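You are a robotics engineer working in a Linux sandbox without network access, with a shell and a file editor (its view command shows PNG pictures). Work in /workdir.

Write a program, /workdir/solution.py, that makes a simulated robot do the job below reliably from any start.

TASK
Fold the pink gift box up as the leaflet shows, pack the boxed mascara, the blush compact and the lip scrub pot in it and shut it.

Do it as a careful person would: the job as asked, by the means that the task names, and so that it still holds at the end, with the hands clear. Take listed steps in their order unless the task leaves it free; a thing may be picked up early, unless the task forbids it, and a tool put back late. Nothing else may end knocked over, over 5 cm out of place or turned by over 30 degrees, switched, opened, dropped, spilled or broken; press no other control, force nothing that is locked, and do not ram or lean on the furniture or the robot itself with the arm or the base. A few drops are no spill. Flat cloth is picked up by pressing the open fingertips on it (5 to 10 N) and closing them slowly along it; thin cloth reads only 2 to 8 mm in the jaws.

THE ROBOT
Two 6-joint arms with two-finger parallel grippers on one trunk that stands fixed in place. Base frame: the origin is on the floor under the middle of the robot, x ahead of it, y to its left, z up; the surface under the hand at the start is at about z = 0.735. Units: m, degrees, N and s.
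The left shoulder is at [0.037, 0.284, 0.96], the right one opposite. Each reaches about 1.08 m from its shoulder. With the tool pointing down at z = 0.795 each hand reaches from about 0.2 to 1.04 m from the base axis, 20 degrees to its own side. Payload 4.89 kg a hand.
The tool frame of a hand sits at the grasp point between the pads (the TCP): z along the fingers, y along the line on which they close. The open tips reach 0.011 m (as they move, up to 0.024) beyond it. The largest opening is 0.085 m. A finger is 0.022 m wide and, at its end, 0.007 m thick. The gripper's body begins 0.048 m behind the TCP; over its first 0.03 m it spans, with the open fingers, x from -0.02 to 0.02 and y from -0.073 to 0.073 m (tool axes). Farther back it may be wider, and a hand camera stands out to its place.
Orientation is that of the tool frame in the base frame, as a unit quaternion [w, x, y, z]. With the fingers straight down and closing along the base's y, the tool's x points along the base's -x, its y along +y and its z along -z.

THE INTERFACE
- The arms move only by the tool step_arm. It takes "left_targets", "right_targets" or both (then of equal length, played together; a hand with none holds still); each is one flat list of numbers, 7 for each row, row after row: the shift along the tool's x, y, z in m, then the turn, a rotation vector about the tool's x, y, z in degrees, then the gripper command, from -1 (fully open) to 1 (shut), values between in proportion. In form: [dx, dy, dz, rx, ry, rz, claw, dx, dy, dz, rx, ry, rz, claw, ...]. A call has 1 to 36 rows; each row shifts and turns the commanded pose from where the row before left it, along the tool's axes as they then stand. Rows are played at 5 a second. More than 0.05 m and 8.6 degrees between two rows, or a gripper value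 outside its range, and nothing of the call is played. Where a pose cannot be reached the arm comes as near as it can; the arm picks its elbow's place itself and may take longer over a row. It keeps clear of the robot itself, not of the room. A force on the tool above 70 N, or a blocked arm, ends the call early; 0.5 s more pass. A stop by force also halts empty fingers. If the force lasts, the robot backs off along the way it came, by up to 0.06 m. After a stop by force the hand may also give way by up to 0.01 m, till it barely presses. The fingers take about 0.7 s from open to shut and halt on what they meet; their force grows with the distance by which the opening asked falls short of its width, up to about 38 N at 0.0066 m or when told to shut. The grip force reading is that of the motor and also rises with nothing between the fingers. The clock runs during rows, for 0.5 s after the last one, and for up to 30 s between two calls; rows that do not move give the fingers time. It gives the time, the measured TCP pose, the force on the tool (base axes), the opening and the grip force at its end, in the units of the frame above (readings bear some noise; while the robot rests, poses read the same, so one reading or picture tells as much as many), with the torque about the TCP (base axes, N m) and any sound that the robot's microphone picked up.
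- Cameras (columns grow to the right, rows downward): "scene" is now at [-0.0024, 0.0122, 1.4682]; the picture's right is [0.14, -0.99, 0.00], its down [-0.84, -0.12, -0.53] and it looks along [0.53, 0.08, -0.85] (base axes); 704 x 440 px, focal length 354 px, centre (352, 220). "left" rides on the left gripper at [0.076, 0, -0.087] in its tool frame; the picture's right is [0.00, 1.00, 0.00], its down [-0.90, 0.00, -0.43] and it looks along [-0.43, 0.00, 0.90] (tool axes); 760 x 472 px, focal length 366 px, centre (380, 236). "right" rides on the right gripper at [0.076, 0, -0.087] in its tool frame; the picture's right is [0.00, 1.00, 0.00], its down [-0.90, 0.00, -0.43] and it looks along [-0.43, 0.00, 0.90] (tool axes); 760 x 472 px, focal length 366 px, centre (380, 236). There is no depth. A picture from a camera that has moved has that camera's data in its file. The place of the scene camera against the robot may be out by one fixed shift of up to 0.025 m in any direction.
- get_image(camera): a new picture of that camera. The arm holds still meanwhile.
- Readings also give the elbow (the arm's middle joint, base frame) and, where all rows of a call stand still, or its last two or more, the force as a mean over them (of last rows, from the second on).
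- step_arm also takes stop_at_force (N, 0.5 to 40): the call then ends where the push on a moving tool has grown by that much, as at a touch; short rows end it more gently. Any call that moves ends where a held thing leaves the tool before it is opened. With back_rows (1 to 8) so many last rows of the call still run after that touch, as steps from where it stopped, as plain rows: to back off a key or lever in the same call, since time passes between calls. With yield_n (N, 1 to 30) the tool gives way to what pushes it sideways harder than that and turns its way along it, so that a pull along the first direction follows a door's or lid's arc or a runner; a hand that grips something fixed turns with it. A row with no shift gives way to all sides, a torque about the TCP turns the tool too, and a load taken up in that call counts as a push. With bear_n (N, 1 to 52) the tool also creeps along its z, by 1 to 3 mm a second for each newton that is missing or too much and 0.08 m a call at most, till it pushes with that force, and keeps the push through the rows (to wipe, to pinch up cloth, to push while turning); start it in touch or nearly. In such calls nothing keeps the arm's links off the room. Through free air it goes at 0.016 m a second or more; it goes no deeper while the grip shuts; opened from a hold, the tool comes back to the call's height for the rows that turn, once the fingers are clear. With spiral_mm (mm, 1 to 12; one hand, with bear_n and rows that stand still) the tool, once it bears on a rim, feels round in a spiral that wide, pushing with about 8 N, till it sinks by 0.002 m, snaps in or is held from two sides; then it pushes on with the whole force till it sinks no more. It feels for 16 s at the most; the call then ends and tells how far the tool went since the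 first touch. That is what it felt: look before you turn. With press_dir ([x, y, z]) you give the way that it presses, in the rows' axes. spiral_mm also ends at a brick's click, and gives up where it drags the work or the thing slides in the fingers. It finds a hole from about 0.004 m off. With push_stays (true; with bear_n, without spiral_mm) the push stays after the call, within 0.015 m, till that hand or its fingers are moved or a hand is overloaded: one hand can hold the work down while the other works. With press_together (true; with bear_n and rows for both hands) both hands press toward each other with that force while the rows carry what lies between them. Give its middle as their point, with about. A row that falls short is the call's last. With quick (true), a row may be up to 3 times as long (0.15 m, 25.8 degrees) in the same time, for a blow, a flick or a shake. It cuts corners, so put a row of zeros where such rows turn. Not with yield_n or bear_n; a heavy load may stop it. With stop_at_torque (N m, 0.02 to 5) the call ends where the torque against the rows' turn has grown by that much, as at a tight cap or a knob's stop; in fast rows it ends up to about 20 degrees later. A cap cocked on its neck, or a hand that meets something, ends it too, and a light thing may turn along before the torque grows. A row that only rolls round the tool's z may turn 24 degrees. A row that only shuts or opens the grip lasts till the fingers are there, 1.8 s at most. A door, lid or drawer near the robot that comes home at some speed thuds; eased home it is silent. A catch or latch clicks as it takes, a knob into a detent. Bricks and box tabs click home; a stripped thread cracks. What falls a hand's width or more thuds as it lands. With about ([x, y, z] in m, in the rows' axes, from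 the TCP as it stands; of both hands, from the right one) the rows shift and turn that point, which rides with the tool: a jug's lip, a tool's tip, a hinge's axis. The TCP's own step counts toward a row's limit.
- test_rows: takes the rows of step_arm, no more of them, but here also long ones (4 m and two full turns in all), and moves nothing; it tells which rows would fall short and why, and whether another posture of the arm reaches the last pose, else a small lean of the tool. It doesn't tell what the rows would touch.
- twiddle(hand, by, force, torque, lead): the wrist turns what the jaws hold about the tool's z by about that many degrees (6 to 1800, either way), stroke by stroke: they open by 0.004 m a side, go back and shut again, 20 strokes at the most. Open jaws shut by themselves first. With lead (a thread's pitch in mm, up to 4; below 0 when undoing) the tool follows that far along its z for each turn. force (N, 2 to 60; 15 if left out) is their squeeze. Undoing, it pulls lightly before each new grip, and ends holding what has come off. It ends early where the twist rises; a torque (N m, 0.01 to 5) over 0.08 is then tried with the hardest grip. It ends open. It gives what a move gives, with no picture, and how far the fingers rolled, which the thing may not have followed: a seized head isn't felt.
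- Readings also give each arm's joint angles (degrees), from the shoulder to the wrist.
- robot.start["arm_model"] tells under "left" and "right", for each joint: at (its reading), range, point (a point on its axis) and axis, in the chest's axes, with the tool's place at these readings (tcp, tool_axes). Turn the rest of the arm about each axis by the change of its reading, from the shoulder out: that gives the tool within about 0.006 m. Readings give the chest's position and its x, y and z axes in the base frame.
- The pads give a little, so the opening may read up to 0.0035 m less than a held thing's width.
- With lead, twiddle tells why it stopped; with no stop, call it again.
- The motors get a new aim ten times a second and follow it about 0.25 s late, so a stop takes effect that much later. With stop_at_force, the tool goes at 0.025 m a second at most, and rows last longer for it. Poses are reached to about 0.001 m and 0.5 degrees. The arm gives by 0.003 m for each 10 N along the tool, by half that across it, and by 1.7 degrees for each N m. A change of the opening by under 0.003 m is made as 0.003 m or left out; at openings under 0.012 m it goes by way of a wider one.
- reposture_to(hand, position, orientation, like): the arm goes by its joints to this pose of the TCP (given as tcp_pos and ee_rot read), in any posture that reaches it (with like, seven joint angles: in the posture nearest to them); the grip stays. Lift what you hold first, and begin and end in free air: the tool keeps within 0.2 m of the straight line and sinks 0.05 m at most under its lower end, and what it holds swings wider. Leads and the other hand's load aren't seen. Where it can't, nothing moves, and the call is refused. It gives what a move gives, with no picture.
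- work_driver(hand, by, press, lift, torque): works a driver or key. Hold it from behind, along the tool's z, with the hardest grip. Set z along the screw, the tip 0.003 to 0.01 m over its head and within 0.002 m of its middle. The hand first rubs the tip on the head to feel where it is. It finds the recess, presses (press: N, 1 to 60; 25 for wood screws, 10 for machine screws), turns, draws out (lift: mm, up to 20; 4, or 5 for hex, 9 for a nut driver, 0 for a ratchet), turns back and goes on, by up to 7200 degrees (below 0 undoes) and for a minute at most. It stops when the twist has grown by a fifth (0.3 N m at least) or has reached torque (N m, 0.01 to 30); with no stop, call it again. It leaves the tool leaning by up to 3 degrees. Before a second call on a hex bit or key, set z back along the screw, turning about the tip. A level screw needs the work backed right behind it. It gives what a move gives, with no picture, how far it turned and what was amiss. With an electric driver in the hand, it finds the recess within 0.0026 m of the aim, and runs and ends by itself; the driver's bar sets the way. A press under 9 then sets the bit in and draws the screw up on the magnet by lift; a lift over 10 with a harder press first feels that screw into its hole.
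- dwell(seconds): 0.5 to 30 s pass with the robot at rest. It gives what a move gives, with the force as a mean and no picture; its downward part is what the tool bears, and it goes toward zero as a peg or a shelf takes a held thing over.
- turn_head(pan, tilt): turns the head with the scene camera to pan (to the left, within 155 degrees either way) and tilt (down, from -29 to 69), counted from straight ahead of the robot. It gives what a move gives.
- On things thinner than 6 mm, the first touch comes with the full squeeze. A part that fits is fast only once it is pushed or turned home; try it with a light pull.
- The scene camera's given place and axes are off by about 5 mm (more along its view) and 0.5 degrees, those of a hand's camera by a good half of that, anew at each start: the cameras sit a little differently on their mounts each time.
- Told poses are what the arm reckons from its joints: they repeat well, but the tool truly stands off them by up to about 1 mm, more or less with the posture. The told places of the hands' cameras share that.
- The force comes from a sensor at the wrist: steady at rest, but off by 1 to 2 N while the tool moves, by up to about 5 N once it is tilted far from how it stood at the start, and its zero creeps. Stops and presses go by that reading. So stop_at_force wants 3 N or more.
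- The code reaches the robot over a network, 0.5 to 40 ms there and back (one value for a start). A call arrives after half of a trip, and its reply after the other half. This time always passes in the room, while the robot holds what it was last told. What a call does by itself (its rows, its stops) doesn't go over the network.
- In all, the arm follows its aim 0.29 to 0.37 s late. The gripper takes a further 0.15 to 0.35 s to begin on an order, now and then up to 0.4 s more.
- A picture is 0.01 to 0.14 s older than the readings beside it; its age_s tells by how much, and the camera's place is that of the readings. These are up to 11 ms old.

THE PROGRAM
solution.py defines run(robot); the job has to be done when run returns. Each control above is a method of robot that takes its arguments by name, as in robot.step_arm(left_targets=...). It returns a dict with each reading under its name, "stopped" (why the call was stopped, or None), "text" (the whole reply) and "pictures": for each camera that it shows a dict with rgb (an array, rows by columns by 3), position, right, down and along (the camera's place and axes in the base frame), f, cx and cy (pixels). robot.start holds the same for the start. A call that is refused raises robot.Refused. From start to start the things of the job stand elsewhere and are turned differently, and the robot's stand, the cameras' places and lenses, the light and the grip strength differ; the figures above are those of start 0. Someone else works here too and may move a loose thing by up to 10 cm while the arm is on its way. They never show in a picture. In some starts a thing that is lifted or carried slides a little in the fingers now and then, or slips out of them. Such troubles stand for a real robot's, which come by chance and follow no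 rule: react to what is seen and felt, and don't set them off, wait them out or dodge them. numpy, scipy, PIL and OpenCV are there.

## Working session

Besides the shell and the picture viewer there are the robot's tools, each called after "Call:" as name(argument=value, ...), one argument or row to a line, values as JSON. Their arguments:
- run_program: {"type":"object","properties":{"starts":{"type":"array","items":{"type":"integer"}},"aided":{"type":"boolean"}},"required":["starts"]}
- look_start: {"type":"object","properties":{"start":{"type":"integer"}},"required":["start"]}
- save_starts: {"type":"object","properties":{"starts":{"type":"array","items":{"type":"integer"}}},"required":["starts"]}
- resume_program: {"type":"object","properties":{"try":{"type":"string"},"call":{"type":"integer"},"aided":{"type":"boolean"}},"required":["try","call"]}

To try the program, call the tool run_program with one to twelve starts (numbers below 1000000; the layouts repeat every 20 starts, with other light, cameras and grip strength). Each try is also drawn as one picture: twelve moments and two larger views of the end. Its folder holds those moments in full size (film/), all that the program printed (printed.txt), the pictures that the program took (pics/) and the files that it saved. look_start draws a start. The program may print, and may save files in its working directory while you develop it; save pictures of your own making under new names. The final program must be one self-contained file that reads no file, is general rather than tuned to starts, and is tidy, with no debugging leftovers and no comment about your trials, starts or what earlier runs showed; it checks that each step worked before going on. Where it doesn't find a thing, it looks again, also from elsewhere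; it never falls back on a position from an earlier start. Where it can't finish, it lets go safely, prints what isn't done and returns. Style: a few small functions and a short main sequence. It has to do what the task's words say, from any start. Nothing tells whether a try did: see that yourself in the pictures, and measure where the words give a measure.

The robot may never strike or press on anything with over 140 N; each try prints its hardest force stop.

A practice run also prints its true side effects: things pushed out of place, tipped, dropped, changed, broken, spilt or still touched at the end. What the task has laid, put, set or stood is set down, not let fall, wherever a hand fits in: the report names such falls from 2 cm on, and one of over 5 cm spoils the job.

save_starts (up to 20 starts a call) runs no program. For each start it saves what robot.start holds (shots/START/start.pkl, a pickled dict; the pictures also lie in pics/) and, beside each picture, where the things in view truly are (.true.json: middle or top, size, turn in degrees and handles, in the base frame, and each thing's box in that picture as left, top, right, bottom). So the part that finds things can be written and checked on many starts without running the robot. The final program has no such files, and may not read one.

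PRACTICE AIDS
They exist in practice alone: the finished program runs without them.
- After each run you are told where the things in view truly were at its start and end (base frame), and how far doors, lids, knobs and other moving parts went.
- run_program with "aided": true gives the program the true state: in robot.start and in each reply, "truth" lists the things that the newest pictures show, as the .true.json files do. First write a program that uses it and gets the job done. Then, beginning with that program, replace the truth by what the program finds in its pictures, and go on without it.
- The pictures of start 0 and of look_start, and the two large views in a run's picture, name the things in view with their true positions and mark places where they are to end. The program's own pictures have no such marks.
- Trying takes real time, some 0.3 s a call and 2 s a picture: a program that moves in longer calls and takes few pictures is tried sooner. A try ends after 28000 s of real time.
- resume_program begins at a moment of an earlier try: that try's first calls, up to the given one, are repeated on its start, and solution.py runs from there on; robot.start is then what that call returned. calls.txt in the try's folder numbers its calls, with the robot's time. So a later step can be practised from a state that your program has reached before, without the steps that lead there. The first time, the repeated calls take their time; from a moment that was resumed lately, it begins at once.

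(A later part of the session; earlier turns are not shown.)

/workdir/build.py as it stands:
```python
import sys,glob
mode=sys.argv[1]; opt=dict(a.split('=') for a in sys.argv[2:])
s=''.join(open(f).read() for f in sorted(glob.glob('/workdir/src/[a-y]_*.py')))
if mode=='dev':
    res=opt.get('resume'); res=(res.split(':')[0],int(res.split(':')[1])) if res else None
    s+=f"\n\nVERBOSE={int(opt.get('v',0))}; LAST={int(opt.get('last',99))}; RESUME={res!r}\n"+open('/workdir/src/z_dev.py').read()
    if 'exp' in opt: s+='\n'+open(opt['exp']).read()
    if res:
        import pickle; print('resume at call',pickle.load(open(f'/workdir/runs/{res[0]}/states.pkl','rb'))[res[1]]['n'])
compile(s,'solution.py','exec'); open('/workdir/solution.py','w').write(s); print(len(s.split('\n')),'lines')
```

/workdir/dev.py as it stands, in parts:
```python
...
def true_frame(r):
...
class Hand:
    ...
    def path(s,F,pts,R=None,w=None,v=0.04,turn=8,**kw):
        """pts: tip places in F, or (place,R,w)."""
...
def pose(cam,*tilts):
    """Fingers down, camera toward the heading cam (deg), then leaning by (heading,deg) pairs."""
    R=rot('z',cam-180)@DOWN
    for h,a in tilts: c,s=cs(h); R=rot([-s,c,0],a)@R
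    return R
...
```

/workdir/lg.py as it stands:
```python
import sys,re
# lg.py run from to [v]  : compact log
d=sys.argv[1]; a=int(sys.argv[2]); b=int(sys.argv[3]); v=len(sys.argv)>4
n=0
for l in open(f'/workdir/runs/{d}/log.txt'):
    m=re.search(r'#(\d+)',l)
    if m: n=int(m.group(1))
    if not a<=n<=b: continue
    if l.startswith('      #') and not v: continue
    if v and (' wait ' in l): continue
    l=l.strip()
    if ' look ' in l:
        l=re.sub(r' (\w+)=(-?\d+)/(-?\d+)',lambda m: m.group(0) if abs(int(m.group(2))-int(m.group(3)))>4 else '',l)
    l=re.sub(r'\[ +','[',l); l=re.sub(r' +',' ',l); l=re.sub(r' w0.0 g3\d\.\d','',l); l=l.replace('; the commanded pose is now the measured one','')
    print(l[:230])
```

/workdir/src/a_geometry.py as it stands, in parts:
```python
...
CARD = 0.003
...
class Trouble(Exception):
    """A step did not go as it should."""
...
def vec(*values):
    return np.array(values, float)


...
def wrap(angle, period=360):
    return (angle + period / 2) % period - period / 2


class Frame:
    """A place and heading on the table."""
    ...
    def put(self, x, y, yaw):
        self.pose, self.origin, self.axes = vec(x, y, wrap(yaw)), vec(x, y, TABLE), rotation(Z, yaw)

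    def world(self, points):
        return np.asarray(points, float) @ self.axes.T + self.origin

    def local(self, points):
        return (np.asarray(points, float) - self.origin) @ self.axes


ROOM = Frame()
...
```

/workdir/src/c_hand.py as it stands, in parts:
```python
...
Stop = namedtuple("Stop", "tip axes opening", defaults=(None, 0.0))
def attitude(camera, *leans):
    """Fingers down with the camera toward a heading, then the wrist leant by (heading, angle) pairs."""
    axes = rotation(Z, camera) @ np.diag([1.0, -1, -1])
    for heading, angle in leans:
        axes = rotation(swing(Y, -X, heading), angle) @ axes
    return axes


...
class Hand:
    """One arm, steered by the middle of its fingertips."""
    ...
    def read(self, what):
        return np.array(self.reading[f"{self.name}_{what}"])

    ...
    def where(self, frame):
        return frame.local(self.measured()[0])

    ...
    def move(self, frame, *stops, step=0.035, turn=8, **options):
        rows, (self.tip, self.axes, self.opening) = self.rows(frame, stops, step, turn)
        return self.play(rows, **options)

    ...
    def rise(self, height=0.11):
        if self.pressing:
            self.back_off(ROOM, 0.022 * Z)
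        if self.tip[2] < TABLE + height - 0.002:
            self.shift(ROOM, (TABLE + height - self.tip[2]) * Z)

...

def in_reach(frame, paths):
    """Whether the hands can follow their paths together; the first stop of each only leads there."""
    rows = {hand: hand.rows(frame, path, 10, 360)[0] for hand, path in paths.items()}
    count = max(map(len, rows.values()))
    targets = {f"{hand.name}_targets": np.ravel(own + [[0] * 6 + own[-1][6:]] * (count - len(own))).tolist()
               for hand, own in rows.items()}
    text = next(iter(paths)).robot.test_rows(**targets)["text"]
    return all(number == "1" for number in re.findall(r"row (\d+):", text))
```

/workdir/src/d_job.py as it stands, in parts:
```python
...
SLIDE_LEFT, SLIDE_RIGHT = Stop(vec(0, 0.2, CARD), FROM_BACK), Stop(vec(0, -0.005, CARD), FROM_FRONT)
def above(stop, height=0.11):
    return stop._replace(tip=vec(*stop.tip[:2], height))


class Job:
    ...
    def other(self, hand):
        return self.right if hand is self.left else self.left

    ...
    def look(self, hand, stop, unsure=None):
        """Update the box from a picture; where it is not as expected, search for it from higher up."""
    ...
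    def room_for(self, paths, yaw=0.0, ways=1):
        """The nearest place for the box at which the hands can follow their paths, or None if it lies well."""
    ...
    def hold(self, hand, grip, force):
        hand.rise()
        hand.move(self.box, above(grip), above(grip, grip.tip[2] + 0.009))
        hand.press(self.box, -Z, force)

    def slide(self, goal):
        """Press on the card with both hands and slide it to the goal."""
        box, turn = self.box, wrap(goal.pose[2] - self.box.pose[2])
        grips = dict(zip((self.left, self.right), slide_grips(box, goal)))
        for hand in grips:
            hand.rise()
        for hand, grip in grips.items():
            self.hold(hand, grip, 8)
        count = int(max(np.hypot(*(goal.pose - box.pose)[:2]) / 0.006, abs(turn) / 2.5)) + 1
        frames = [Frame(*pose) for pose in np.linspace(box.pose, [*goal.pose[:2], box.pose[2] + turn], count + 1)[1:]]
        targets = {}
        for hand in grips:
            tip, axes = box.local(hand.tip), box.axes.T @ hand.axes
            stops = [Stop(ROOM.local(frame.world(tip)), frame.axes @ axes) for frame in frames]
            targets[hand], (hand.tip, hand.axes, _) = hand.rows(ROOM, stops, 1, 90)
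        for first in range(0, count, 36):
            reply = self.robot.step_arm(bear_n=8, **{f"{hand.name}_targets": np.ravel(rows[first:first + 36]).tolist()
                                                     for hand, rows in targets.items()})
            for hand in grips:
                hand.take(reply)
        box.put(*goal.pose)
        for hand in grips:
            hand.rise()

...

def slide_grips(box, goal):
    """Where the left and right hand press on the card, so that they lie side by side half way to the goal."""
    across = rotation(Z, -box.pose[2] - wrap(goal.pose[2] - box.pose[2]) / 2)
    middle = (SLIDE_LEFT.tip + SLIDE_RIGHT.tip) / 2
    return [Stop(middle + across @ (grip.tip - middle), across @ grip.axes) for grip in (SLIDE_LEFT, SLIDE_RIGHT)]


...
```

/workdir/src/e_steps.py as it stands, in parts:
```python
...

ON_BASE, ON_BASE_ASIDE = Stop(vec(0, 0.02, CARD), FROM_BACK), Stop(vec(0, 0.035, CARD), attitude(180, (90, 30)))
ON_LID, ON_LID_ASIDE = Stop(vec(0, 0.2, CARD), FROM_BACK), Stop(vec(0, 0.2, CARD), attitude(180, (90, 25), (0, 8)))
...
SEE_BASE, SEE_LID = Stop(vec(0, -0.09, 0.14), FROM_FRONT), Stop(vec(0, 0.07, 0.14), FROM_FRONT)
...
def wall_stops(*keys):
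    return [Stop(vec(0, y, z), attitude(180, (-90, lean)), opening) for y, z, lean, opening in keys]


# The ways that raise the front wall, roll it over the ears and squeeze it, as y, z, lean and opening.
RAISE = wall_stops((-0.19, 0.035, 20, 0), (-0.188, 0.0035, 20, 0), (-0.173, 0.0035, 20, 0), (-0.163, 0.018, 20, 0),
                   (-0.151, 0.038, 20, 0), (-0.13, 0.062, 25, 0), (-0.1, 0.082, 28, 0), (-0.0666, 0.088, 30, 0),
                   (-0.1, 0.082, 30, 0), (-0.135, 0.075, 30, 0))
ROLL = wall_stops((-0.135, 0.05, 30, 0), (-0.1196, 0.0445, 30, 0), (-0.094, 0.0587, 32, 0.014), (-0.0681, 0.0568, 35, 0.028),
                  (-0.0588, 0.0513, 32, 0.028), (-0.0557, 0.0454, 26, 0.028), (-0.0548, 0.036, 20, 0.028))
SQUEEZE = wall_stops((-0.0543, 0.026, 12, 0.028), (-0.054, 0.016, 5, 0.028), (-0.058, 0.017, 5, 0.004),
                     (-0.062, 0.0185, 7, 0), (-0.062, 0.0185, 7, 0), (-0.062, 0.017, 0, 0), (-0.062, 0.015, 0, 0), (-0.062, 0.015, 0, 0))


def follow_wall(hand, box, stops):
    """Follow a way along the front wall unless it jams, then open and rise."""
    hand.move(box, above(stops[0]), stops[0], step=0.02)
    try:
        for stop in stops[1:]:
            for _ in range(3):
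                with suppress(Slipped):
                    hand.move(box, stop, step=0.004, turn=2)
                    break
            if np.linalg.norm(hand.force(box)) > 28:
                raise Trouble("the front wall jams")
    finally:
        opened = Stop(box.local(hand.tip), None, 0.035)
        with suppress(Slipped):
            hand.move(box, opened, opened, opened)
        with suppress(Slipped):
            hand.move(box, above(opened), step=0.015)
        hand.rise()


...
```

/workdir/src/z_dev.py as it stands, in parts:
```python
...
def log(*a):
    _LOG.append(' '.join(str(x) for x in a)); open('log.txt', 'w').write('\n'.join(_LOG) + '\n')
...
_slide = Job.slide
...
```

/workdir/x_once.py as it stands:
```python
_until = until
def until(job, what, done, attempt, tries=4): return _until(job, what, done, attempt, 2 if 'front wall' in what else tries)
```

```bash
cd /workdir; d=$(ls runs | tail -1); echo $d; python lg.py $d 355 400 v | cut -c1-120
```

```text
049_start7
#356 552s look r (0.406,0.182,1.0) a=0.94/399 err(0.7,-1.4,-0.2) IW=8 WT=12
#358 r move [0.3 -189.5 35.1] F[-0.4 0.2 -1.7] w0.0 g24.9
#359 r move [0.1 -187. 3.5] F[0.9 0.2 -0.5] w0.0 g25.6
#360 r move [0.7 -174.4 4.2] F[-1.5 -9.7 1.2] w0.0 g24.8
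#361 r move [0.8 -166.3 20. ] F[0. -14.7 6.9] w0.0 g24.7 WT=13 IW=26
#362 r move [0.6 -151.3 38. ] F[-1.9 -4.8 1.2] w0.0 g25.0 FW=5 WT=22 IW=36
#363 r move [0.8 -128.9 61.8] F[0.4 -1.5 -2.2] w0.0 g25.2 FW=26 IW=34
#364 r move [0.4 -98.9 82. ] F[-0.2 -1.9 -1.2] w0.0 g24.6 FW=52 WT=18 IW=28
#365 r move [0.8 -65.4 87.1] F[0.2 -0.9 -1.2] w0.0 g24.8 FW=75 IW=26
#366 r move [0.4 -98.8 82.2] F[-0.2 -0.3 -1.2] w0.0 g25.3 FW=58 WT=13 IW=22
#367 r move [0.7 -134. 74.5] F[0.2 0.4 -2.5] w0.0 g24.9 FW=38 WT=10 IW=18
#368 r move [0.4 -134.8 51.6] F[-0.1 -5.4 3.7] w0.0 g25.1 FW=11 WT=23 IW=43
#369 r move [0.3 -118.9 45.9] F[-0.2 -2.3 2.3] w0.0 g25.3 FW=5 IW=72
#370 r move [0.7 -93. 59.5] F[0.9 -1.4 1. ] w0.0143 g0.1 FW=47 WT=20 IW=66
#371 r move [0.9 -67. 58.2] F[0.6 -1.4 1.6] w0.0263 g2.2 FW=76 IW=62
#372 r move [1.1 -57.3 53.4] F[-0.3 -1.9 4.9] w0.0269 g3.3 FW=87 IW=66
#373 r move [1.2 -54.2 47.9] F[-0.3 0. 4.9] w0.0269 g1.6 LFE=90 FW=90 WT=22 IW=77
#374 r move [1.5 -52.8 38.2] F[-0.2 0.4 4.5] w0.0297 g1.3 WT=24 IW=96
#375 r move [1.2 -53.5 27.1] F[0.1 -2. 3.2] w0.0283 g3.7 FW=88 WT=22 IW=118
#376 ! stopped in row 4 (right hand): the held thing left the tool
#376 r move [1.1 -52.9 17.3] F[1.4 -0.3 -0.4] w0.028 g3.1 FW=90 IW=128
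#377 r move [1. -53.2 17.2] F[1.1 1.5 1.6] w0.0272 g0.9
#378 r move [-0.1 -60.6 16.4] F[-1.8 -5.9 -0.1] w0.012 g20.4 WT=48 IW=126
#379 r move [-0.4 -60.8 16.7] F[-1.1 5.4 -5.5] w0.012 g20.5 WT=51 IW=123
#380 r move [-0.4 -60.9 16.7] F[-0.6 5.3 -5.8] w0.012 g19.9
#381 r move [-0.2 -62.4 16.5] F[0.8 -2.6 -1.1] w0.0092 g30.5 WT=58 IW=122
#382 r move [-0.2 -62.3 16.5] F[-0.6 -3.8 2.7] w0.0092 g30.6
#383 r move [-0.2 -62.3 16.5] F[-0.3 -3.7 2.5] w0.0092 g31.0
#384 r move [-0.1 -61.5 15.6] F[0. 1.5 0.4] w0.0356 g0.8 WT=46 IW=112
#385 r move [0. -61.7 110.2] F[0.3 0.5 -0.8] w0.0353 g0.2 FW=52 WT=31 IW=72
#386 r move [9.8 -109.8 160. ] F[-0.2 -0.1 -0.7] w0.0 g25.2
#388 604s look r front wall (0.406,0.182,1.0) a=0.73/336 err(0.9,-1.6,-0.0) IW=101/72 WT=78/31
#389 r move [10.1 -109.5 160.6] F[-0. -0.7 -0.9] w0.0 g25.3
#391 607s look r (0.406,0.181,1.0) a=0.93/257 err(0.7,-1.9,-0.0) IW=52/72 WT=52/31
#393 r move [0. -135.3 49.9] F[0.8 0.4 -0.2] w0.0 g24.9
#394 r move [-0. -119.2 44.6] F[0.2 -1. -2.2] w0.0 g25.3
#395 r move [0.3 -93.9 58.6] F[0.2 -0.3 -1.1] w0.0137 g0.0
#396 r move [0.4 -68.2 59.2] F[0.6 -2.4 3.8] w0.0269 g0.1 FW=70 WT=40
#397 r move [0.3 -59. 52.9] F[0.8 -2.1 3. ] w0.028 g0.4 FW=88 WT=37
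#398 r move [0.4 -56.8 47.1] F[-0.5 -5.5 3.4] w0.0316 g1.9 RFE=92 FW=91
#399 r move [0.8 -57. 38.4] F[-0.7 -7. 4.8] w0.0316 g4.8 RFE=94 LFE=98 WT=55 IW=83
#400 r move [0.7 -58.9 28.4] F[1.7 -17.6 5.1] w0.0339 g12.1 RFE=92 LFE=93 IW=107
```

```bash
cd /workdir; python - <<'E'
p='src/e_steps.py'; s=open(p).read()
s=s.replace("(-0.1, 0.082, 30, 0), (-0.135, 0.075, 30, 0))\nROLL = wall_stops((-0.135, 0.05, 30, 0),","(-0.1, 0.082, 30, 0), (-0.155, 0.078, 30, 0))\nROLL = wall_stops((-0.155, 0.04, 30, 0),")
open(p,'w').write(s)
E
sed -i 's/2 if/1 if/' x_once.py
python build.py dev v=1 last=4 resume=047_start7:4 exp=x_once.py
```

```text
resume at call 310
1245 lines
```

Call:
resume_program(
  try="047_start7",
  call=310,
  aided=true,
)

```text
start 7: the program ran to its end; ended at 606 s after 77 calls; force stops 0; side effects: gift is still touched; picture: runs/050_start7/film.png
truly, at the start (base frame, m): pink gift box middle [0.433, 0.191, 0.736], turned 12.0 degrees; boxed mascara middle [0.433, -0.228, 0.749], turned -130.0 degrees; pink gift box inside top [0.433, 0.193, 0.738], turned 12.0 degrees; blush compact middle [0.388, -0.166, 0.748], turned -147.0 degrees; lip scrub pot middle [0.318, -0.131, 0.749], turned -126.0 degrees; gift box leaflet middle [0.668, 0.203, 0.868], turned -84.0 degrees; pink gift box right front ear middle [0.558, 0.122, 0.736], turned to -0.0 degrees (shut 90.0, open 0.0); pink gift box right side middle [0.54, 0.213, 0.736], turned to -0.0 degrees (shut 90.0, open 0.0); pink gift box front wall middle [0.452, 0.102, 0.736], turned to -0.0 degrees (shut 90.0, open 0.0); pink gift box wall top middle [0.457, 0.074, 0.736], turned to -0.0 degrees (shut 90.0, open 0.0); pink gift box inner wall middle [0.463, 0.047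, 0.736], turned to 0.0 degrees (shut 90.0, open 0.0); pink gift box right back ear middle [0.521, 0.302, 0.736], turned to 0.0 degrees (shut 90.0, open 0.0); pink gift box back wall middle [0.415, 0.28, 0.736], turned to -0.0 degrees (shut 90.0, open 0.0); pink gift box left front ear middle [0.346, 0.079, 0.736], turned to -0.0 degrees (shut 90.0, open 0.0); pink gift box left side middle [0.327, 0.169, 0.736], turned to -0.0 degrees (shut 90.0, open 0.0); pink gift box right lid wing middle [0.493, 0.387, 0.736], turned to 0.0 degrees (shut 90.0, open 0.0)
truly, at the end (base frame, m): pink gift box middle [0.405, 0.183, 0.736], turned 1.0 degrees; boxed mascara middle [0.433, -0.228, 0.749], turned -130.0 degrees; pink gift box inside top [0.405, 0.185, 0.738], turned 1.0 degrees; blush compact middle [0.388, -0.166, 0.748], turned -147.0 degrees; lip scrub pot middle [0.318, -0.131, 0.749], turned -126.0 degrees; pink gift box back wall middle [0.404, 0.274, 0.736], turned to 0.0 degrees (shut 90.0, open 0.0); pink gift box left back ear middle [0.348, 0.245, 0.761], turned to 89.6 degrees (shut 90.0, open 0.0); pink gift box right back ear middle [0.462, 0.247, 0.762], turned to 90.8 degrees (shut 90.0, open 0.0); pink gift box left side middle [0.322, 0.181, 0.761], turned to 90.9 degrees (shut 90.0, open 0.0); pink gift box right side middle [0.49, 0.184, 0.761], turned to 87.5 degrees (shut 90.0, open 0.0); pink gift box left front ear middle [0.352, 0.118, 0.761], turned to 88.5 degrees (shut 90.0, open 0.0); pink gift box right front ear middle [0.462, 0.12, 0.762], turned to 89.2 degrees (shut 90.0, open 0.0); pink gift box inner wall middle [0.407, 0.108, 0.796], turned to 33.9 degrees (shut 90.0, open 0.0); pink gift box front wall middle [0.407, 0.101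, 0.756], turned to 51.9 degrees (shut 90.0, open 0.0); pink gift box lid middle [0.402, 0.36, 0.736], turned to -0.0 degrees (shut 90.0, open 0.0); pink gift box wall top middle [0.407, 0.087, 0.778], turned to 57.4 degrees (shut 90.0, open 0.0)
truly, parts that move: pink gift box right front ear turns from 90 (shut) to 0 (open) degrees: -0 at the start, -0 to 92.7 on the way, 89.2 at the end; pink gift box right side turns from 90 (shut) to 0 (open) degrees: -0 at the start, -0 to 90.5 on the way, 87.5 at the end; pink gift box front wall turns from 90 (shut) to 0 (open) degrees: -0 at the start, -0 to 90.6 on the way, 51.9 at the end; pink gift box wall top turns from 90 (shut) to 0 (open) degrees: -0 at the start, -0 to 99 on the way, 57.4 at the end; pink gift box inner wall turns from 90 (shut) to 0 (open) degrees: 0 at the start, 0 to 61 on the way, 33.9 at the end; pink gift box right back ear turns from 90 (shut) to 0 (open) degrees: 0 at the start, 0 to 90.8 on the way, 90.8 at the end; pink gift box back wall turns from 90 (shut) to 0 (open) degrees: -0 at the start, -0 to -0 on the way, 0 at the end; pink gift box left front ear turns from 90 (shut) to 0 (open) degrees: -0 at the start, -0 to 92.3 on the way, 88.5 at the end
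FAILED in 4 Trouble('locking the front wall did not work')
```

```bash
cd /workdir; d=$(ls runs | tail -1); echo $d; python lg.py $d 361 400 v | cut -c1-120
```

```text
050_start7
#361 r move [-1. -166.4 20.3] F[-2. -13.5 6.6] w0.0 g25.1 WT=11 IW=29
#362 r move [-1. -152.1 37.8] F[-1.4 -4.6 0.9] w0.0 g25.8 FW=5 WT=19 IW=38
#363 r move [-0.8 -129.9 61.3] F[0.8 -2.9 -1.7] w0.0 g24.6 FW=26
#364 r move [-0.2 -99.7 81.4] F[-0.7 -1.6 -1.6] w0.0 g25.0 FW=52 WT=16 IW=30
#365 r move [0.1 -66.8 87.6] F[0.9 -1. -0.8] w0.0 g25.4 FW=75 WT=14 IW=27
#366 r move [-0.5 -99.7 81.9] F[-0.4 -0.7 -1.3] w0.0 g24.8 FW=58 WT=12 IW=23
#367 r move [-0.9 -153.4 77.7] F[0.3 0.7 -1.3] w0.0 g25.3 FW=35 WT=8 IW=18
#368 r move [-1. -153.4 40.3] F[0.6 0.3 -0.9] w0.0 g25.0
#369 r move [-0.8 -117.8 44.7] F[0.9 -0.9 -1.4] w0.0 g24.8 FW=45
#370 r move [-0.8 -92. 58.7] F[0.3 -0.2 -1.8] w0.014 g0.1 FW=73
#371 r move [-0.3 -66.7 58.8] F[1.3 -2.8 1.1] w0.0288 g0.1 LFE=90 FW=90 WT=15 IW=24
#372 r move [-0.2 -56.7 56.4] F[-0.4 -2. 7.3] w0.0305 g2.4 WT=24 IW=34
#373 r move [-0.2 -54.8 50.6] F[-0.8 -4.5 8.5] w0.0291 g4.1 RFE=91 WT=49
#374 r move [0.1 -54. 42. ] F[-3.4 -7.3 13.1] w0.0305 g6.6 RFE=93 LFE=92 WT=84
#375 r move [-0.1 -52.9 35.9] F[-3.5 -7.7 19.8] w0.0336 g12.8 RS=90 WT=99 IW=36
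#376 r move [0.3 -52.2 28.8] F[-3. -5.4 26.2] w0.0367 g21.5 RFE=91 IW=57
#377 r move [0.3 -52.3 28.3] F[-3.3 2.7 22.2] w0.0367 g20.8 LFE=90
#378 r move [0.3 -52.7 29.2] F[-1.2 13. 18.2] w0.0364 g21.5
#379 r move [0.3 -53.3 29.2] F[-1.4 11.2 18.6] w0.0364 g22.2 FW=89 IW=60
#380 r move [0.5 -54.1 27.2] F[-0.8 10.1 19.6] w0.0364 g20.6
#381 r move [0.5 -54.1 27. ] F[-1.5 8.6 22.9] w0.0364 g20.6
#382 r move [0.5 -54.1 27. ] F[-1.5 8.4 23. ] w0.0364 g20.7
#383 r move [-0.4 -54. 21.2] F[-2. 14.5 10.5] w0.0412 g9.0 RFE=90
#384 r move [-0.3 -59.9 110.2] F[-0.3 -0.4 -0.4] w0.0347 g0.0 RS=88 LFE=88 FW=52 WT=57 IW=34
#385 r move [10.1 -107.9 160.3] F[-0.1 -0.5 -1.1] w0.0 g24.5
#387 606s look r front wall (0.406,0.181,1.0) a=0.72/302 err(0.8,-1.2,-0.0) IW=101/34 WT=77/57
Traceback (most recent call last):
File "solution.py", line 1235, in run
try: STEPS[k][1](job)
~~~~~~~~~~~^^^^^
File "solution.py", line 940, in fold_front_wall
until(job, "locking the front wall", lambda: job.right.heard.count("click") > 1, lambda: roll_wall(job))
~~~~~^^^^^^^^^^^^^^^^^^^^^^^^^^^^^^^^^^^^^^^^^^^^^^^^^^^^^^^^^^^^^^^^^^^^^^^^^^^^^^^^^^^^^^^^^^^^^^^^^^^
File "solution.py", line 1244, in until
def until(job, what, done, attempt, tries=4): return _until(job, what, done, attempt, 1 if 'front wall' in what else tri
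~~~~~~^^^^^^^^^^^^^^^^^^^^^^^^^^^^^^^^^^^^^^^^^^^^^^^^^^^^^^^^^^^^^^^^
File "solution.py", line 750, in until
raise Trouble(f"{what} did not work")
<run_path>.Trouble: locking the front wall did not work
every row is in reach
== end #387 606s real 198s err(0.8,-1.2,-0.0) FW=52/52 IW=50/34 LBE=89/90 LFE=87/88 LS=91/91 RBE=90/91 RFE=89/89 RS=88/8
```

```bash
cd /workdir
python - <<'E'
p='src/e_steps.py'; s=open(p).read()
a=s.index("# The ways that raise the front wall"); b=s.index("def follow_wall")
s=s[:a]+'''# The ways that raise the front wall, roll it over the ears and squeeze it, as y, z, lean and opening.
RAISE = wall_stops((-0.19, 0.035, 20, 0), (-0.188, 0.0035, 20, 0), (-0.172, 0.0035, 20, 0), (-0.160, 0.017, 20, 0), (-0.1485, 0.035, 20, 0))
ROLL = wall_stops((-0.1287, 0.058, 25, 0), (-0.0995, 0.0694, 32, 0.02), (-0.077, 0.061, 35, 0.036),
                  (-0.058, 0.0466, 30, 0.04), (-0.0507, 0.0355, 20, 0.039), (-0.053, 0.0275, 12, 0.0325))
SQUEEZE = wall_stops((-0.056, 0.0215, 8, 0.026), (-0.0595, 0.018, 3, 0.0185), (-0.0625, 0.018, 3, 0),
                     (-0.0625, 0.018, 3, 0), (-0.0625, 0.017, 0, 0), (-0.0635, 0.016, -4, 0), (-0.0645, 0.015, -8, 0), (-0.066, 0.014, -12, 0), (-0.067, 0.013, -16, 0), (-0.067, 0.011, -16, 0))


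'''+s[b:]
s=s.replace("Stop(vec(0, 0.035, CARD), attitude(180, (90, 30)))","Stop(vec(0, 0.048, CARD), attitude(180, (90, 35)))")
open(p,'w').write(s)
E
python build.py dev v=1 last=4 resume=047_start7:4 exp=x_once.py
```

```text
resume at call 310
1243 lines
```

Call:
resume_program(
  try="047_start7",
  call=310,
  aided=true,
)

```text
start 7: the program ran to its end; ended at 596 s after 76 calls; force stops 0; side effects: none; picture: runs/051_start7/film.png
truly, at the start (base frame, m): pink gift box middle [0.433, 0.191, 0.736], turned 12.0 degrees; boxed mascara middle [0.433, -0.228, 0.749], turned -130.0 degrees; pink gift box inside top [0.433, 0.193, 0.738], turned 12.0 degrees; blush compact middle [0.388, -0.166, 0.748], turned -147.0 degrees; lip scrub pot middle [0.318, -0.131, 0.749], turned -126.0 degrees; gift box leaflet middle [0.668, 0.203, 0.868], turned -84.0 degrees; pink gift box right front ear middle [0.558, 0.122, 0.736], turned to -0.0 degrees (shut 90.0, open 0.0); pink gift box right side middle [0.54, 0.213, 0.736], turned to -0.0 degrees (shut 90.0, open 0.0); pink gift box front wall middle [0.452, 0.102, 0.736], turned to -0.0 degrees (shut 90.0, open 0.0); pink gift box wall top middle [0.457, 0.074, 0.736], turned to -0.0 degrees (shut 90.0, open 0.0); pink gift box inner wall middle [0.463, 0.047, 0.736], turned to 0.0 degrees (shut 90.0, open 0.0); pink gift box right back ear middle [0.521, 0.302, 0.736], turned to 0.0 degrees (shut 90.0, open 0.0); pink gift box back wall middle [0.415, 0.28, 0.736], turned to -0.0 degrees (shut 90.0, open 0.0); pink gift box left front ear middle [0.346, 0.079, 0.736], turned to -0.0 degrees (shut 90.0, open 0.0); pink gift box left side middle [0.327, 0.169, 0.736], turned to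 -0.0 degrees (shut 90.0, open 0.0); pink gift box right lid wing middle [0.493, 0.387, 0.736], turned to 0.0 degrees (shut 90.0, open 0.0)
truly, at the end (base frame, m): pink gift box middle [0.405, 0.183, 0.737], turned 1.0 degrees; boxed mascara middle [0.433, -0.228, 0.749], turned -130.0 degrees; pink gift box inside top [0.405, 0.185, 0.738], turned 1.0 degrees; blush compact middle [0.388, -0.166, 0.748], turned -147.0 degrees; lip scrub pot middle [0.318, -0.131, 0.749], turned -126.0 degrees; pink gift box right back ear middle [0.461, 0.247, 0.762], turned to 90.8 degrees (shut 90.0, open 0.0); pink gift box left back ear middle [0.347, 0.245, 0.76], turned to 89.6 degrees (shut 90.0, open 0.0); pink gift box inner wall middle [0.406, 0.109, 0.794], turned to 42.5 degrees (shut 90.0, open 0.0); pink gift box back wall middle [0.403, 0.274, 0.737], turned to 0.0 degrees (shut 90.0, open 0.0); pink gift box wall top middle [0.407, 0.087, 0.778], turned to 55.3 degrees (shut 90.0, open 0.0); pink gift box left side middle [0.321, 0.181, 0.761], turned to 91.3 degrees (shut 90.0, open 0.0); pink gift box right side middle [0.49, 0.185, 0.761], turned to 87.5 degrees (shut 90.0, open 0.0); pink gift box front wall middle [0.406, 0.101, 0.756], turned to 51.9 degrees (shut 90.0, open 0.0); pink gift box right front ear middle [0.462, 0.12, 0.762], turned to 88.5 degrees (shut 90.0, open 0.0); pink gift box left front ear middle [0.352, 0.118, 0.76], turned to 88.4 degrees (shut 90.0, open 0.0); pink gift box lid middle [0.401, 0.36, 0.737], turned to -0.0 degrees (shut 90.0, open 0.0)
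truly, parts that move: pink gift box right front ear turns from 90 (shut) to 0 (open) degrees: -0 at the start, -0 to 92.1 on the way, 88.5 at the end; pink gift box right side turns from 90 (shut) to 0 (open) degrees: -0 at the start, -0 to 90 on the way, 87.5 at the end; pink gift box front wall turns from 90 (shut) to 0 (open) degrees: -0 at the start, -0.1 to 90.6 on the way, 51.9 at the end; pink gift box wall top turns from 90 (shut) to 0 (open) degrees: -0 at the start, -0 to 97.7 on the way, 55.3 at the end; pink gift box inner wall turns from 90 (shut) to 0 (open) degrees: 0 at the start, 0 to 76.2 on the way, 42.5 at the end; pink gift box right back ear turns from 90 (shut) to 0 (open) degrees: 0 at the start, 0 to 90.8 on the way, 90.8 at the end; pink gift box back wall turns from 90 (shut) to 0 (open) degrees: -0 at the start, -0 to -0 on the way, 0 at the end; pink gift box left front ear turns from 90 (shut) to 0 (open) degrees: -0 at the start, -0 to 92.8 on the way, 88.4 at the end
locking the front wall: the front wall jams
FAILED in 4 Trouble('locking the front wall did not work')
```

```bash
cd /workdir; d=$(ls runs | tail -1); echo $d; python lg.py $d 358 420 v | grep '^#\|^==' | cut -c1-120
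```

```text
051_start7
#358 r move [-0.3 -190.4 35.4] F[0.9 -0.9 -0.7] w0.0 g25.1
#359 r move [-0. -188.1 3.8] F[0.2 -0.4 -1. ] w0.0 g24.6
#360 r move [0.2 -175.1 4.1] F[-1.6 -7.5 1.2] w0.0 g25.3
#361 r move [0.5 -165.2 21.7] F[-0.8 -17.1 10.3] w0.0 g24.7 WT=10 IW=32
#362 r move [0.3 -149.4 34.8] F[0.4 -2.7 -2. ] w0.0 g24.7 FW=15 WT=16 IW=29
#363 r move [-0.2 -129. 58.7] F[0.3 -1.9 -2.1] w0.0 g24.9 FW=36 WT=13 IW=25
#364 r move [0.2 -100.3 70. ] F[0.9 -2. -1. ] w0.0204 g0.1 FW=64 IW=23
#365 r move [0.7 -77.4 61.9] F[1.6 -1.7 0.6] w0.0364 g0.2 FW=88 WT=10 IW=20
#366 r move [0.5 -58.4 49.2] F[-0.1 -2.7 4.8] w0.0409 g1.8 LFE=90 FW=91 WT=48 IW=31
#367 r move [0.4 -50.5 38.7] F[0.4 -0.3 5.1] w0.042 g1.7 WT=80 IW=29
#368 ! stopped in row 4 (right hand): the held thing left the tool
#368 r move [0. -52.7 28.6] F[0.3 1.1 2.1] w0.0325 g1.2 RS=90 WT=97 IW=33
#369 r move [-0.4 -52.3 28.8] F[0.6 0.7 1.2] w0.0325 g1.1 FW=88
#370 r move [-0.3 -54.7 23.5] F[1.3 2.8 3.5] w0.0269 g1.5 IW=47
#371 r move [-0. -57.8 21.4] F[1.1 2.8 5.6] w0.0199 g4.3 IW=62
#372 r move [0. -58.3 21.5] F[-1.3 9.5 6.7] w0.0196 g28.5 WT=95 IW=65
#373 r move [0. -58.6 21.6] F[-0.8 9.2 6.9] w0.0196 g28.1
#374 r move [0. -58.7 21.9] F[0.4 5.7 8.4] w0.0193 g27.5
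#375 r move [-0. -58.6 22.5] F[-3.1 6.4 10.4] w0.0196 g28.6 FW=90 WT=90 IW=71
#376 r move [0.2 -59. 23. ] F[0.2 6.2 14.3] w0.0207 g31.3 WT=87 IW=74
#377 r move [0.3 -59.9 23.7] F[-3.5 6.5 19.2] w0.0224 g30.8 RFE=91
#378 r move [0.1 -61. 24.7] F[-3.8 6.1 24.6] w0.0241 g30.5 LFE=93 IW=76
#379 r move [0.2 -61. 24.7] F[-4.6 2. 30.4] w0.0241 g30.8 WT=85
#380 r move [0.6 -64.5 14.3] F[0.2 5.2 5.4] w0.0364 g2.7 LFE=90 WT=88
#381 r move [0.4 -66.6 110.5] F[0.4 0.2 -0.9] w0.0356 g0.1 RS=88 RFE=88 FW=52 WT=55 IW=42
#382 r move [9.8 -109.6 160.1] F[0.1 0.1 -1.1] w0.0 g24.8
#384 593s look r front wall (0.405,0.182,1.1) a=0.71/356 err(0.3,-1.2,-0.1) IW=101/42 WT=79/55
#385 l move [-0.4 48.6 17.1] F[0.3 -0.1 2.2] w0.0 g24.2
#386 l move [-0.3 48.4 110.4] F[0. 0. 2.3] w0.0 g24.4
== end #386 596s real 182s err(0.4,-1.1,-0.1) FW=53/52 IW=101/42 LBE=89/90 LFE=88/88 LS=92/91 RBE=91/91 RFE=89/88 RS=87/
```

```bash
cd /workdir
python - <<'E'
p='src/e_steps.py'; s=open(p).read()
a=s.index("# The ways that raise the front wall"); b=s.index("def follow_wall")
s=s[:a]+'''# The ways that raise the front wall, roll it over the ears and squeeze it, as y, z, lean and opening.
RAISE = wall_stops((-0.19, 0.035, 20, 0), (-0.188, 0.0035, 20, 0), (-0.174, 0.0035, 20, 0), (-0.164, 0.019, 20, 0), (-0.151, 0.038, 20, 0))
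ROLL = wall_stops((-0.13, 0.062, 25, 0), (-0.101, 0.079, 30, 0.01), (-0.0723, 0.0735, 35, 0.03), (-0.053, 0.0576, 35, 0.04),
                  (-0.0493, 0.041, 28, 0.044), (-0.049, 0.0326, 20, 0.042), (-0.051, 0.0245, 12, 0.037))
SQUEEZE = wall_stops((-0.0535, 0.017, 8, 0.031), (-0.056, 0.011, 3, 0.025), (-0.059, 0.0135, 3, 0.004),
                     (-0.061, 0.015, 5, 0), (-0.0625, 0.016, 5, 0), (-0.0625, 0.016, 5, 0), (-0.0625, 0.014, 0, 0), (-0.0625, 0.012, -2, 0), (-0.0625, 0.012, -2, 0))


'''+s[b:]
open(p,'w').write(s)
E
python build.py dev v=1 last=4 resume=047_start7:4 exp=x_once.py
```

```text
resume at call 310
1243 lines
```

Call:
resume_program(
  try="047_start7",
  call=310,
  aided=true,
)

```text
start 7: the program ran to its end; ended at 605 s after 79 calls; force stops 0; side effects: gift is still touched; picture: runs/052_start7/film.png
truly, at the start (base frame, m): pink gift box middle [0.433, 0.191, 0.736], turned 12.0 degrees; boxed mascara middle [0.433, -0.228, 0.749], turned -130.0 degrees; pink gift box inside top [0.433, 0.193, 0.738], turned 12.0 degrees; blush compact middle [0.388, -0.166, 0.748], turned -147.0 degrees; lip scrub pot middle [0.318, -0.131, 0.749], turned -126.0 degrees; gift box leaflet middle [0.668, 0.203, 0.868], turned -84.0 degrees; pink gift box right front ear middle [0.558, 0.122, 0.736], turned to -0.0 degrees (shut 90.0, open 0.0); pink gift box right side middle [0.54, 0.213, 0.736], turned to -0.0 degrees (shut 90.0, open 0.0); pink gift box front wall middle [0.452, 0.102, 0.736], turned to -0.0 degrees (shut 90.0, open 0.0); pink gift box wall top middle [0.457, 0.074, 0.736], turned to -0.0 degrees (shut 90.0, open 0.0); pink gift box inner wall middle [0.463, 0.047, 0.736], turned to 0.0 degrees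 (shut 90.0, open 0.0); pink gift box right back ear middle [0.521, 0.302, 0.736], turned to 0.0 degrees (shut 90.0, open 0.0); pink gift box back wall middle [0.415, 0.28, 0.736], turned to -0.0 degrees (shut 90.0, open 0.0); pink gift box left front ear middle [0.346, 0.079, 0.736], turned to -0.0 degrees (shut 90.0, open 0.0); pink gift box left side middle [0.327, 0.169, 0.736], turned to -0.0 degrees (shut 90.0, open 0.0); pink gift box right lid wing middle [0.493, 0.387, 0.736], turned to 0.0 degrees (shut 90.0, open 0.0)
truly, at the end (base frame, m): pink gift box middle [0.405, 0.183, 0.736], turned 1.0 degrees; boxed mascara middle [0.433, -0.228, 0.749], turned -130.0 degrees; pink gift box inside top [0.405, 0.185, 0.738], turned 1.0 degrees; blush compact middle [0.388, -0.166, 0.748], turned -147.0 degrees; lip scrub pot middle [0.318, -0.131, 0.749], turned -126.0 degrees; pink gift box back wall middle [0.404, 0.275, 0.736], turned to 0.0 degrees (shut 90.0, open 0.0); pink gift box right back ear middle [0.461, 0.247, 0.761], turned to 90.8 degrees (shut 90.0, open 0.0); pink gift box left back ear middle [0.348, 0.246, 0.76], turned to 89.6 degrees (shut 90.0, open 0.0); pink gift box wall top middle [0.407, 0.12, 0.786], turned to 90.1 degrees (shut 90.0, open 0.0); pink gift box right side middle [0.49, 0.185, 0.761], turned to 89.3 degrees (shut 90.0, open 0.0); pink gift box left side middle [0.322, 0.182, 0.761], turned to 91.6 degrees (shut 90.0, open 0.0); pink gift box inner wall middle [0.407, 0.124, 0.761], turned to 89.1 degrees (shut 90.0, open 0.0); pink gift box front wall middle [0.407, 0.117, 0.761], turned to 89.4 degrees (shut 90.0, open 0.0); pink gift box lid middle [0.402, 0.361, 0.737], turned to -0.0 degrees (shut 90.0, open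 0.0); pink gift box right front ear middle [0.462, 0.121, 0.761], turned to 89.6 degrees (shut 90.0, open 0.0); pink gift box right lid wing middle [0.499, 0.366, 0.737], turned to 0.1 degrees (shut 90.0, open 0.0)
truly, parts that move: pink gift box right front ear turns from 90 (shut) to 0 (open) degrees: -0 at the start, -0 to 90.1 on the way, 89.6 at the end; pink gift box right side turns from 90 (shut) to 0 (open) degrees: -0 at the start, -0 to 90.3 on the way, 89.3 at the end; pink gift box front wall turns from 90 (shut) to 0 (open) degrees: -0 at the start, -0 to 90.5 on the way, 89.4 at the end; pink gift box wall top turns from 90 (shut) to 0 (open) degrees: -0 at the start, -0 to 97.8 on the way, 90.1 at the end; pink gift box inner wall turns from 90 (shut) to 0 (open) degrees: 0 at the start, 0 to 109.2 on the way, 89.1 at the end; pink gift box right back ear turns from 90 (shut) to 0 (open) degrees: 0 at the start, 0 to 90.8 on the way, 90.8 at the end; pink gift box back wall turns from 90 (shut) to 0 (open) degrees: -0 at the start, -0 to 0.3 on the way, 0 at the end; pink gift box left front ear turns from 90 (shut) to 0 (open) degrees: -0 at the start, -0 to 90.1 on the way, 89.6 at the end
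```

```bash
cd /workdir; d=$(ls runs | tail -1); echo $d; python lg.py $d 358 420 v | grep '^#\|^==' | cut -c1-120
```

```text
052_start7
#358 r move [0.5 -189.3 35.3] F[0.3 0.6 -1.3] w0.0 g25.1
#359 r move [0.1 -186.6 3.8] F[-0.4 0.4 -0.6] w0.0 g25.6
#360 r move [0.1 -175.2 3.7] F[-1. -6.1 0.2] w0.0 g24.8
#361 r move [0.4 -166.6 21. ] F[-2.6 -11.7 5.3] w0.0 g25.1 WT=15 IW=25
#362 r move [0.7 -152. 38. ] F[0.1 -4. 0.3] w0.0 g24.6 FW=5 WT=23 IW=34
#363 r move [0.3 -129. 62.2] F[-0.1 -1.8 -0.8] w0.0 g24.9 FW=26 IW=33
#364 r move [0.2 -100.8 78.8] F[1.2 -1.4 -2. ] w0.0123 g0.1 FW=55 WT=20 IW=27
#365 r move [0.8 -71.7 74. ] F[1.8 -1.3 0.1] w0.0305 g0.1 FW=80 IW=26
#366 r move [0.8 -52.9 58.8] F[0.3 -3.2 2.2] w0.0412 g0.6 LFE=90 FW=90 WT=29 IW=34
#367 r move [0.8 -48.8 42.1] F[0.2 -0.6 2.6] w0.0445 g0.6 WT=59
#368 r move [1.2 -47.6 34.4] F[0.2 -0.7 3.5] w0.0417 g1.3 WT=70 IW=40
#369 r move [0.6 -48.9 25.6] F[0.8 0.7 2. ] w0.0372 g1.0 RS=89 WT=90 IW=38
#370 r move [0.4 -52.1 18.9] F[-0.2 -0.8 4.5] w0.0308 g2.6 WT=98 IW=45
#371 ! stopped in row 3 (right hand): the held thing left the tool
#371 r move [0.7 -56.1 13. ] F[0.9 -3. 0.7] w0.0232 g20.4 FW=89 IW=63
#372 r move [0.4 -54.9 12.1] F[0.9 -0.2 3. ] w0.026 g1.6 IW=58
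#373 r move [0.1 -58.5 13.1] F[1.1 -0.9 -0.8] w0.0188 g22.8 WT=82 IW=84
#374 r move [-0. -61.9 13.4] F[1.8 -0.8 -4.3] w0.0115 g31.0 WT=70 IW=106
#375 r move [-0. -62.1 13.2] F[-1.3 2.6 -5.2] w0.0115 g30.4
#376 r move [0.1 -62.3 13.2] F[-1.3 2.5 -6.6] w0.0112 g29.5
#377 r move [0.4 -62.9 13.8] F[0.4 -4. -3.2] w0.0092 g23.9 IW=109
#378 r move [0. -63.2 13.4] F[-1.9 -6.9 3. ] w0.0095 g24.0 FW=90 WT=72
#379 r move [0.1 -63.2 13.3] F[-0.4 -6.6 2.8] w0.0095 g24.0
#380 r move [0.3 -62. 11.9] F[-0.6 0.5 -0.9] w0.0353 g0.0 WT=75 IW=104
#381 r move [0.1 -62.3 110.1] F[0.1 -0.3 -1.6] w0.0353 g0.1
#382 r move [9.4 -109.3 159.5] F[-0.4 0.4 -1.2] w0.0 g22.7
#384 596s look r front wall (0.406,0.183,1.0) a=0.90/300 err(0.5,-0.9,-0.1)
#385 r move [0.9 -61.5 62.6] F[-0.3 -0.1 0.5] w0.0 g22.5
#386 > heard: click, click
#386 r press [0.5 -61.3 52.8] F[-0.3 -1.1 4.9] w0.0 g21.3 WT=81 IW=98
#387 r press [0.6 -60. 51.5] F[-3.9 -2.9 26.2] w0.0 g20.9 WT=90 IW=89
#388 r move [1.1 -61.8 62. ] F[1.6 0.3 -0.4] w0.0 g23.1
#389 r move [0.6 -61.7 110.1] F[0.5 -0. -1.1] w0.0 g22.4
== end #389 605s real 204s err(0.4,-0.9,-0.1) LBE=90/90 RBE=91/91
```

```bash
cd /workdir
python - <<'E'
p='src/c_hand.py'; s=open(p).read()
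a=s.index("def in_reach")
s=s[:a]+'''def side_by_side(rows):
    """Both hands' rows as the arguments of one call; the hand with fewer rows waits at its end."""
    count = max(map(len, rows.values()))
    return {f"{hand.name}_targets": np.ravel(own + [[0] * 6 + own[-1][6:]] * (count - len(own))).tolist()
            for hand, own in rows.items()}


def in_reach(frame, paths):
    """Whether the hands can follow their paths together; the first stop of each only leads there."""
    rows = {hand: hand.rows(frame, path, 10, 360)[0] for hand, path in paths.items()}
    text = next(iter(paths)).robot.test_rows(**side_by_side(rows))["text"]
    return all(number == "1" for number in re.findall(r"row (\\d+):", text))
'''
open(p,'w').write(s)
p='src/d_job.py'; s=open(p).read()
a=s.index("    def slide(self, goal)"); b=s.index("def slide_grips")
s=s[:a]+'''    def bring(self, stops):
        """Lift the hands and bring them to their stops, first the one that makes way for the other."""
        def advance(hand):
            return (self.box.world(stops[hand].tip) - hand.tip)[1] * (1 if hand is self.right else -1)
        for hand in sorted(stops, key=lambda hand: -hand.tip[2]):
            hand.rise()
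        for hand in sorted(stops, key=advance):
            hand.move(self.box, stops[hand])

    def slide(self, goal, force=8, count=None):
        """Press on the card with both hands and slide it to the goal."""
        box, turn = self.box, wrap(goal.pose[2] - self.box.pose[2])
        grips = dict(zip((self.left, self.right), slide_grips(box, goal)))
        self.bring({hand: above(grip) for hand, grip in grips.items()})
        for hand, grip in grips.items():
            self.hold(hand, grip, force)
        count = count or min(int(max(np.hypot(*(goal.pose - box.pose)[:2]) / 0.005, abs(turn) / 2)) + 1, 27)
        shares = np.clip(np.arange(-5, count + 4) / count, 0, 1)
        frames = [Frame(*box.pose + share * vec(*(goal.pose - box.pose)[:2], turn)) for share in shares]
        rows = {}
        for hand in grips:
            tip, axes = box.local(hand.tip), box.axes.T @ hand.axes
            stops = [Stop(ROOM.local(frame.world(tip)), frame.axes @ axes) for frame in frames]
            rows[hand], (hand.tip, hand.axes, _) = hand.rows(ROOM, stops, 1, 90)
        reply = self.robot.step_arm(bear_n=force, **side_by_side(rows))
        box.put(*goal.pose)
        for hand in grips:
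            hand.take(reply)
        for hand in grips:
            hand.rise()

    def secure(self, holder, grip, path, force=35):
        """Have the box held at the grip, at a place where the other hand can follow the path, and seen by it."""
        worker = self.other(holder)
        for _ in range(7):
            held = holder.pressing and np.linalg.norm(holder.where(self.box) - grip.tip) < 0.012
            if not held:
                self.bring({holder: above(grip), worker: path[0]})
            self.look(worker, path[0])
            goal = self.room_for({holder: [above(grip), grip], worker: path})
            if goal:
                self.slide(goal)
            elif held and np.linalg.norm(holder.where(self.box) - grip.tip) < 0.012:
                return
            else:
                self.hold(holder, grip, force)
        raise Trouble("the box could not be held in place")


'''+s[b:]
open(p,'w').write(s)
E
cat > x_slide.py <<'E'
def _true(job):
    F = _dev.true_frame({'truth': job.robot.truth}); return vec(F.o[0], F.o[1], F.yaw)
_take = Hand.take
def take(h, reply):
    if _spy[0]: log('     ', h.name, 'F', h.read('contact_force'), '->', reply[h.name+'_contact_force'], reply[h.name+'_tcp_pos'])
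    return _take(h, reply)
Hand.take = take; _spy = [0]
def exp(job):
    job.bring({job.left: above(SLIDE_LEFT), job.right: SEE_LID}); job.look(job.right, SEE_LID)
    for d, force, count in [((0.03,0,0),8,None),((0,0,-10),8,None),((-0.03,0,0),20,None),((0,0,10),20,None),((0,0.03,0),8,None),((0,0,-10),4,None),((0,-0.03,0),20,None),((0,0,10),12,20),((0.02,0.04,-20),30,None)]:
        t0 = _true(job); job.box.put(*t0)
        _slide(job, Frame(*(t0 + d)), force, count)
        log('EXP', d, force, count, ((_true(job) - t0) * (1000, 1000, 1)).round(1), job.robot.reading if 0 else '')
STEPS = (STEPS[0], ('exp', exp))
E
python build.py dev v=0 last=1 resume=047_start19:1 exp=x_slide.py
```

```text
resume at call 38
1265 lines
```

Call:
resume_program(
  try="047_start19",
  call=38,
  aided=true,
)

```text
start 19: the program ran to its end; ended at 213 s after 100 calls; force stops 1, the hardest at 70 N; side effects: gift is still touched; gift lid is still touched; picture: runs/053_start19/film.png
truly, at the start (base frame, m): pink gift box middle [0.432, 0.113, 0.736], turned 10.0 degrees; boxed mascara middle [0.445, -0.16, 0.749], turned 102.0 degrees; pink gift box inside top [0.431, 0.114, 0.738], turned 10.0 degrees; blush compact middle [0.522, -0.163, 0.748], turned 85.0 degrees; lip scrub pot middle [0.593, -0.129, 0.749], turned 106.0 degrees; gift box leaflet middle [0.724, 0.186, 0.868], turned -92.0 degrees; pink gift box right back ear middle [0.522, 0.221, 0.736], turned to 0.0 degrees (shut 90.0, open 0.0); pink gift box right side middle [0.539, 0.132, 0.736], turned to -0.0 degrees (shut 90.0, open 0.0); pink gift box back wall middle [0.415, 0.202, 0.736], turned to -0.0 degrees (shut 90.0, open 0.0); pink gift box right lid wing middle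 [0.496, 0.308, 0.736], turned to 0.0 degrees (shut 90.0, open 0.0); spares tray middle [0.523, -0.151, 0.743], turned 97.0 degrees; pink gift box lid middle [0.4, 0.287, 0.736], turned to -0.0 degrees (shut 90.0, open 0.0); pink gift box right front ear middle [0.555, 0.041, 0.736], turned to -0.0 degrees (shut 90.0, open 0.0); pink gift box front wall middle [0.448, 0.023, 0.736], turned to -0.0 degrees (shut 90.0, open 0.0); pink gift box wall top middle [0.453, -0.005, 0.736], turned to -0.0 degrees (shut 90.0, open 0.0); pink gift box inner wall middle [0.458, -0.032, 0.736], turned to 0.0 degrees (shut 90.0, open 0.0)
truly, at the end (base frame, m): pink gift box middle [0.447, 0.123, 0.736], turned 7.0 degrees; boxed mascara middle [0.445, -0.16, 0.749], turned 102.0 degrees; pink gift box inside top [0.447, 0.125, 0.738], turned 7.0 degrees; blush compact middle [0.522, -0.163, 0.748], turned 85.0 degrees; lip scrub pot middle [0.593, -0.129, 0.749], turned 106.0 degrees; pink gift box lid middle [0.425, 0.299, 0.736], turned to -0.0 degrees (shut 90.0, open 0.0); pink gift box lid flap middle [0.415, 0.38, 0.737], turned to 0.2 degrees (shut 90.0, open 0.0); pink gift box front wall middle [0.458, 0.032, 0.737], turned to 0.0 degrees (shut 90.0, open 0.0); pink gift box right lid wing middle [0.522, 0.314, 0.737], turned to 0.1 degrees (shut 90.0, open 0.0); pink gift box back wall middle [0.436, 0.214, 0.736], turned to -0.0 degrees (shut 90.0, open 0.0); pink gift box left lid wing middle [0.328, 0.29, 0.737], turned to 0.1 degrees (shut 90.0, open 0.0); pink gift box wall top middle [0.461, 0.005, 0.737], turned to -0.0 degrees (shut 90.0, open 0.0); pink gift box left side middle [0.339, 0.11, 0.737], turned to 0.0 degrees (shut 90.0, open 0.0); pink gift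 box right side middle [0.555, 0.136, 0.737], turned to 0.1 degrees (shut 90.0, open 0.0); pink gift box inner wall middle [0.465, -0.023, 0.737], turned to -0.0 degrees (shut 90.0, open 0.0); pink gift box left front ear middle [0.35, 0.018, 0.737], turned to 0.0 degrees (shut 90.0, open 0.0)
truly, parts that move: pink gift box right back ear turns from 90 (shut) to 0 (open) degrees: 0 at the start, 0 to 0 on the way, 0 at the end; pink gift box right side turns from 90 (shut) to 0 (open) degrees: -0 at the start, -0 to 0.1 on the way, 0.1 at the end; pink gift box back wall turns from 90 (shut) to 0 (open) degrees: -0 at the start, -0 to -0 on the way, -0 at the end; pink gift box right lid wing turns from 90 (shut) to 0 (open) degrees: 0 at the start, 0 to 0.1 on the way, 0.1 at the end; pink gift box lid turns from 90 (shut) to 0 (open) degrees: -0 at the start, -0 to -0 on the way, -0 at the end; pink gift box right front ear turns from 90 (shut) to 0 (open) degrees: -0 at the start, -0 to -0 on the way, 0 at the end; pink gift box front wall turns from 90 (shut) to 0 (open) degrees: -0 at the start, -0 to -0 on the way, 0 at the end; pink gift box wall top turns from 90 (shut) to 0 (open) degrees: -0 at the start, -0 to -0 on the way, -0 at the end
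FAILED in 1 Trouble('stopped in row 11 (left hand): the force on the tool passed its limit at 70 N (the readings are from after the stop); the commanded pose is now the measured one')
```

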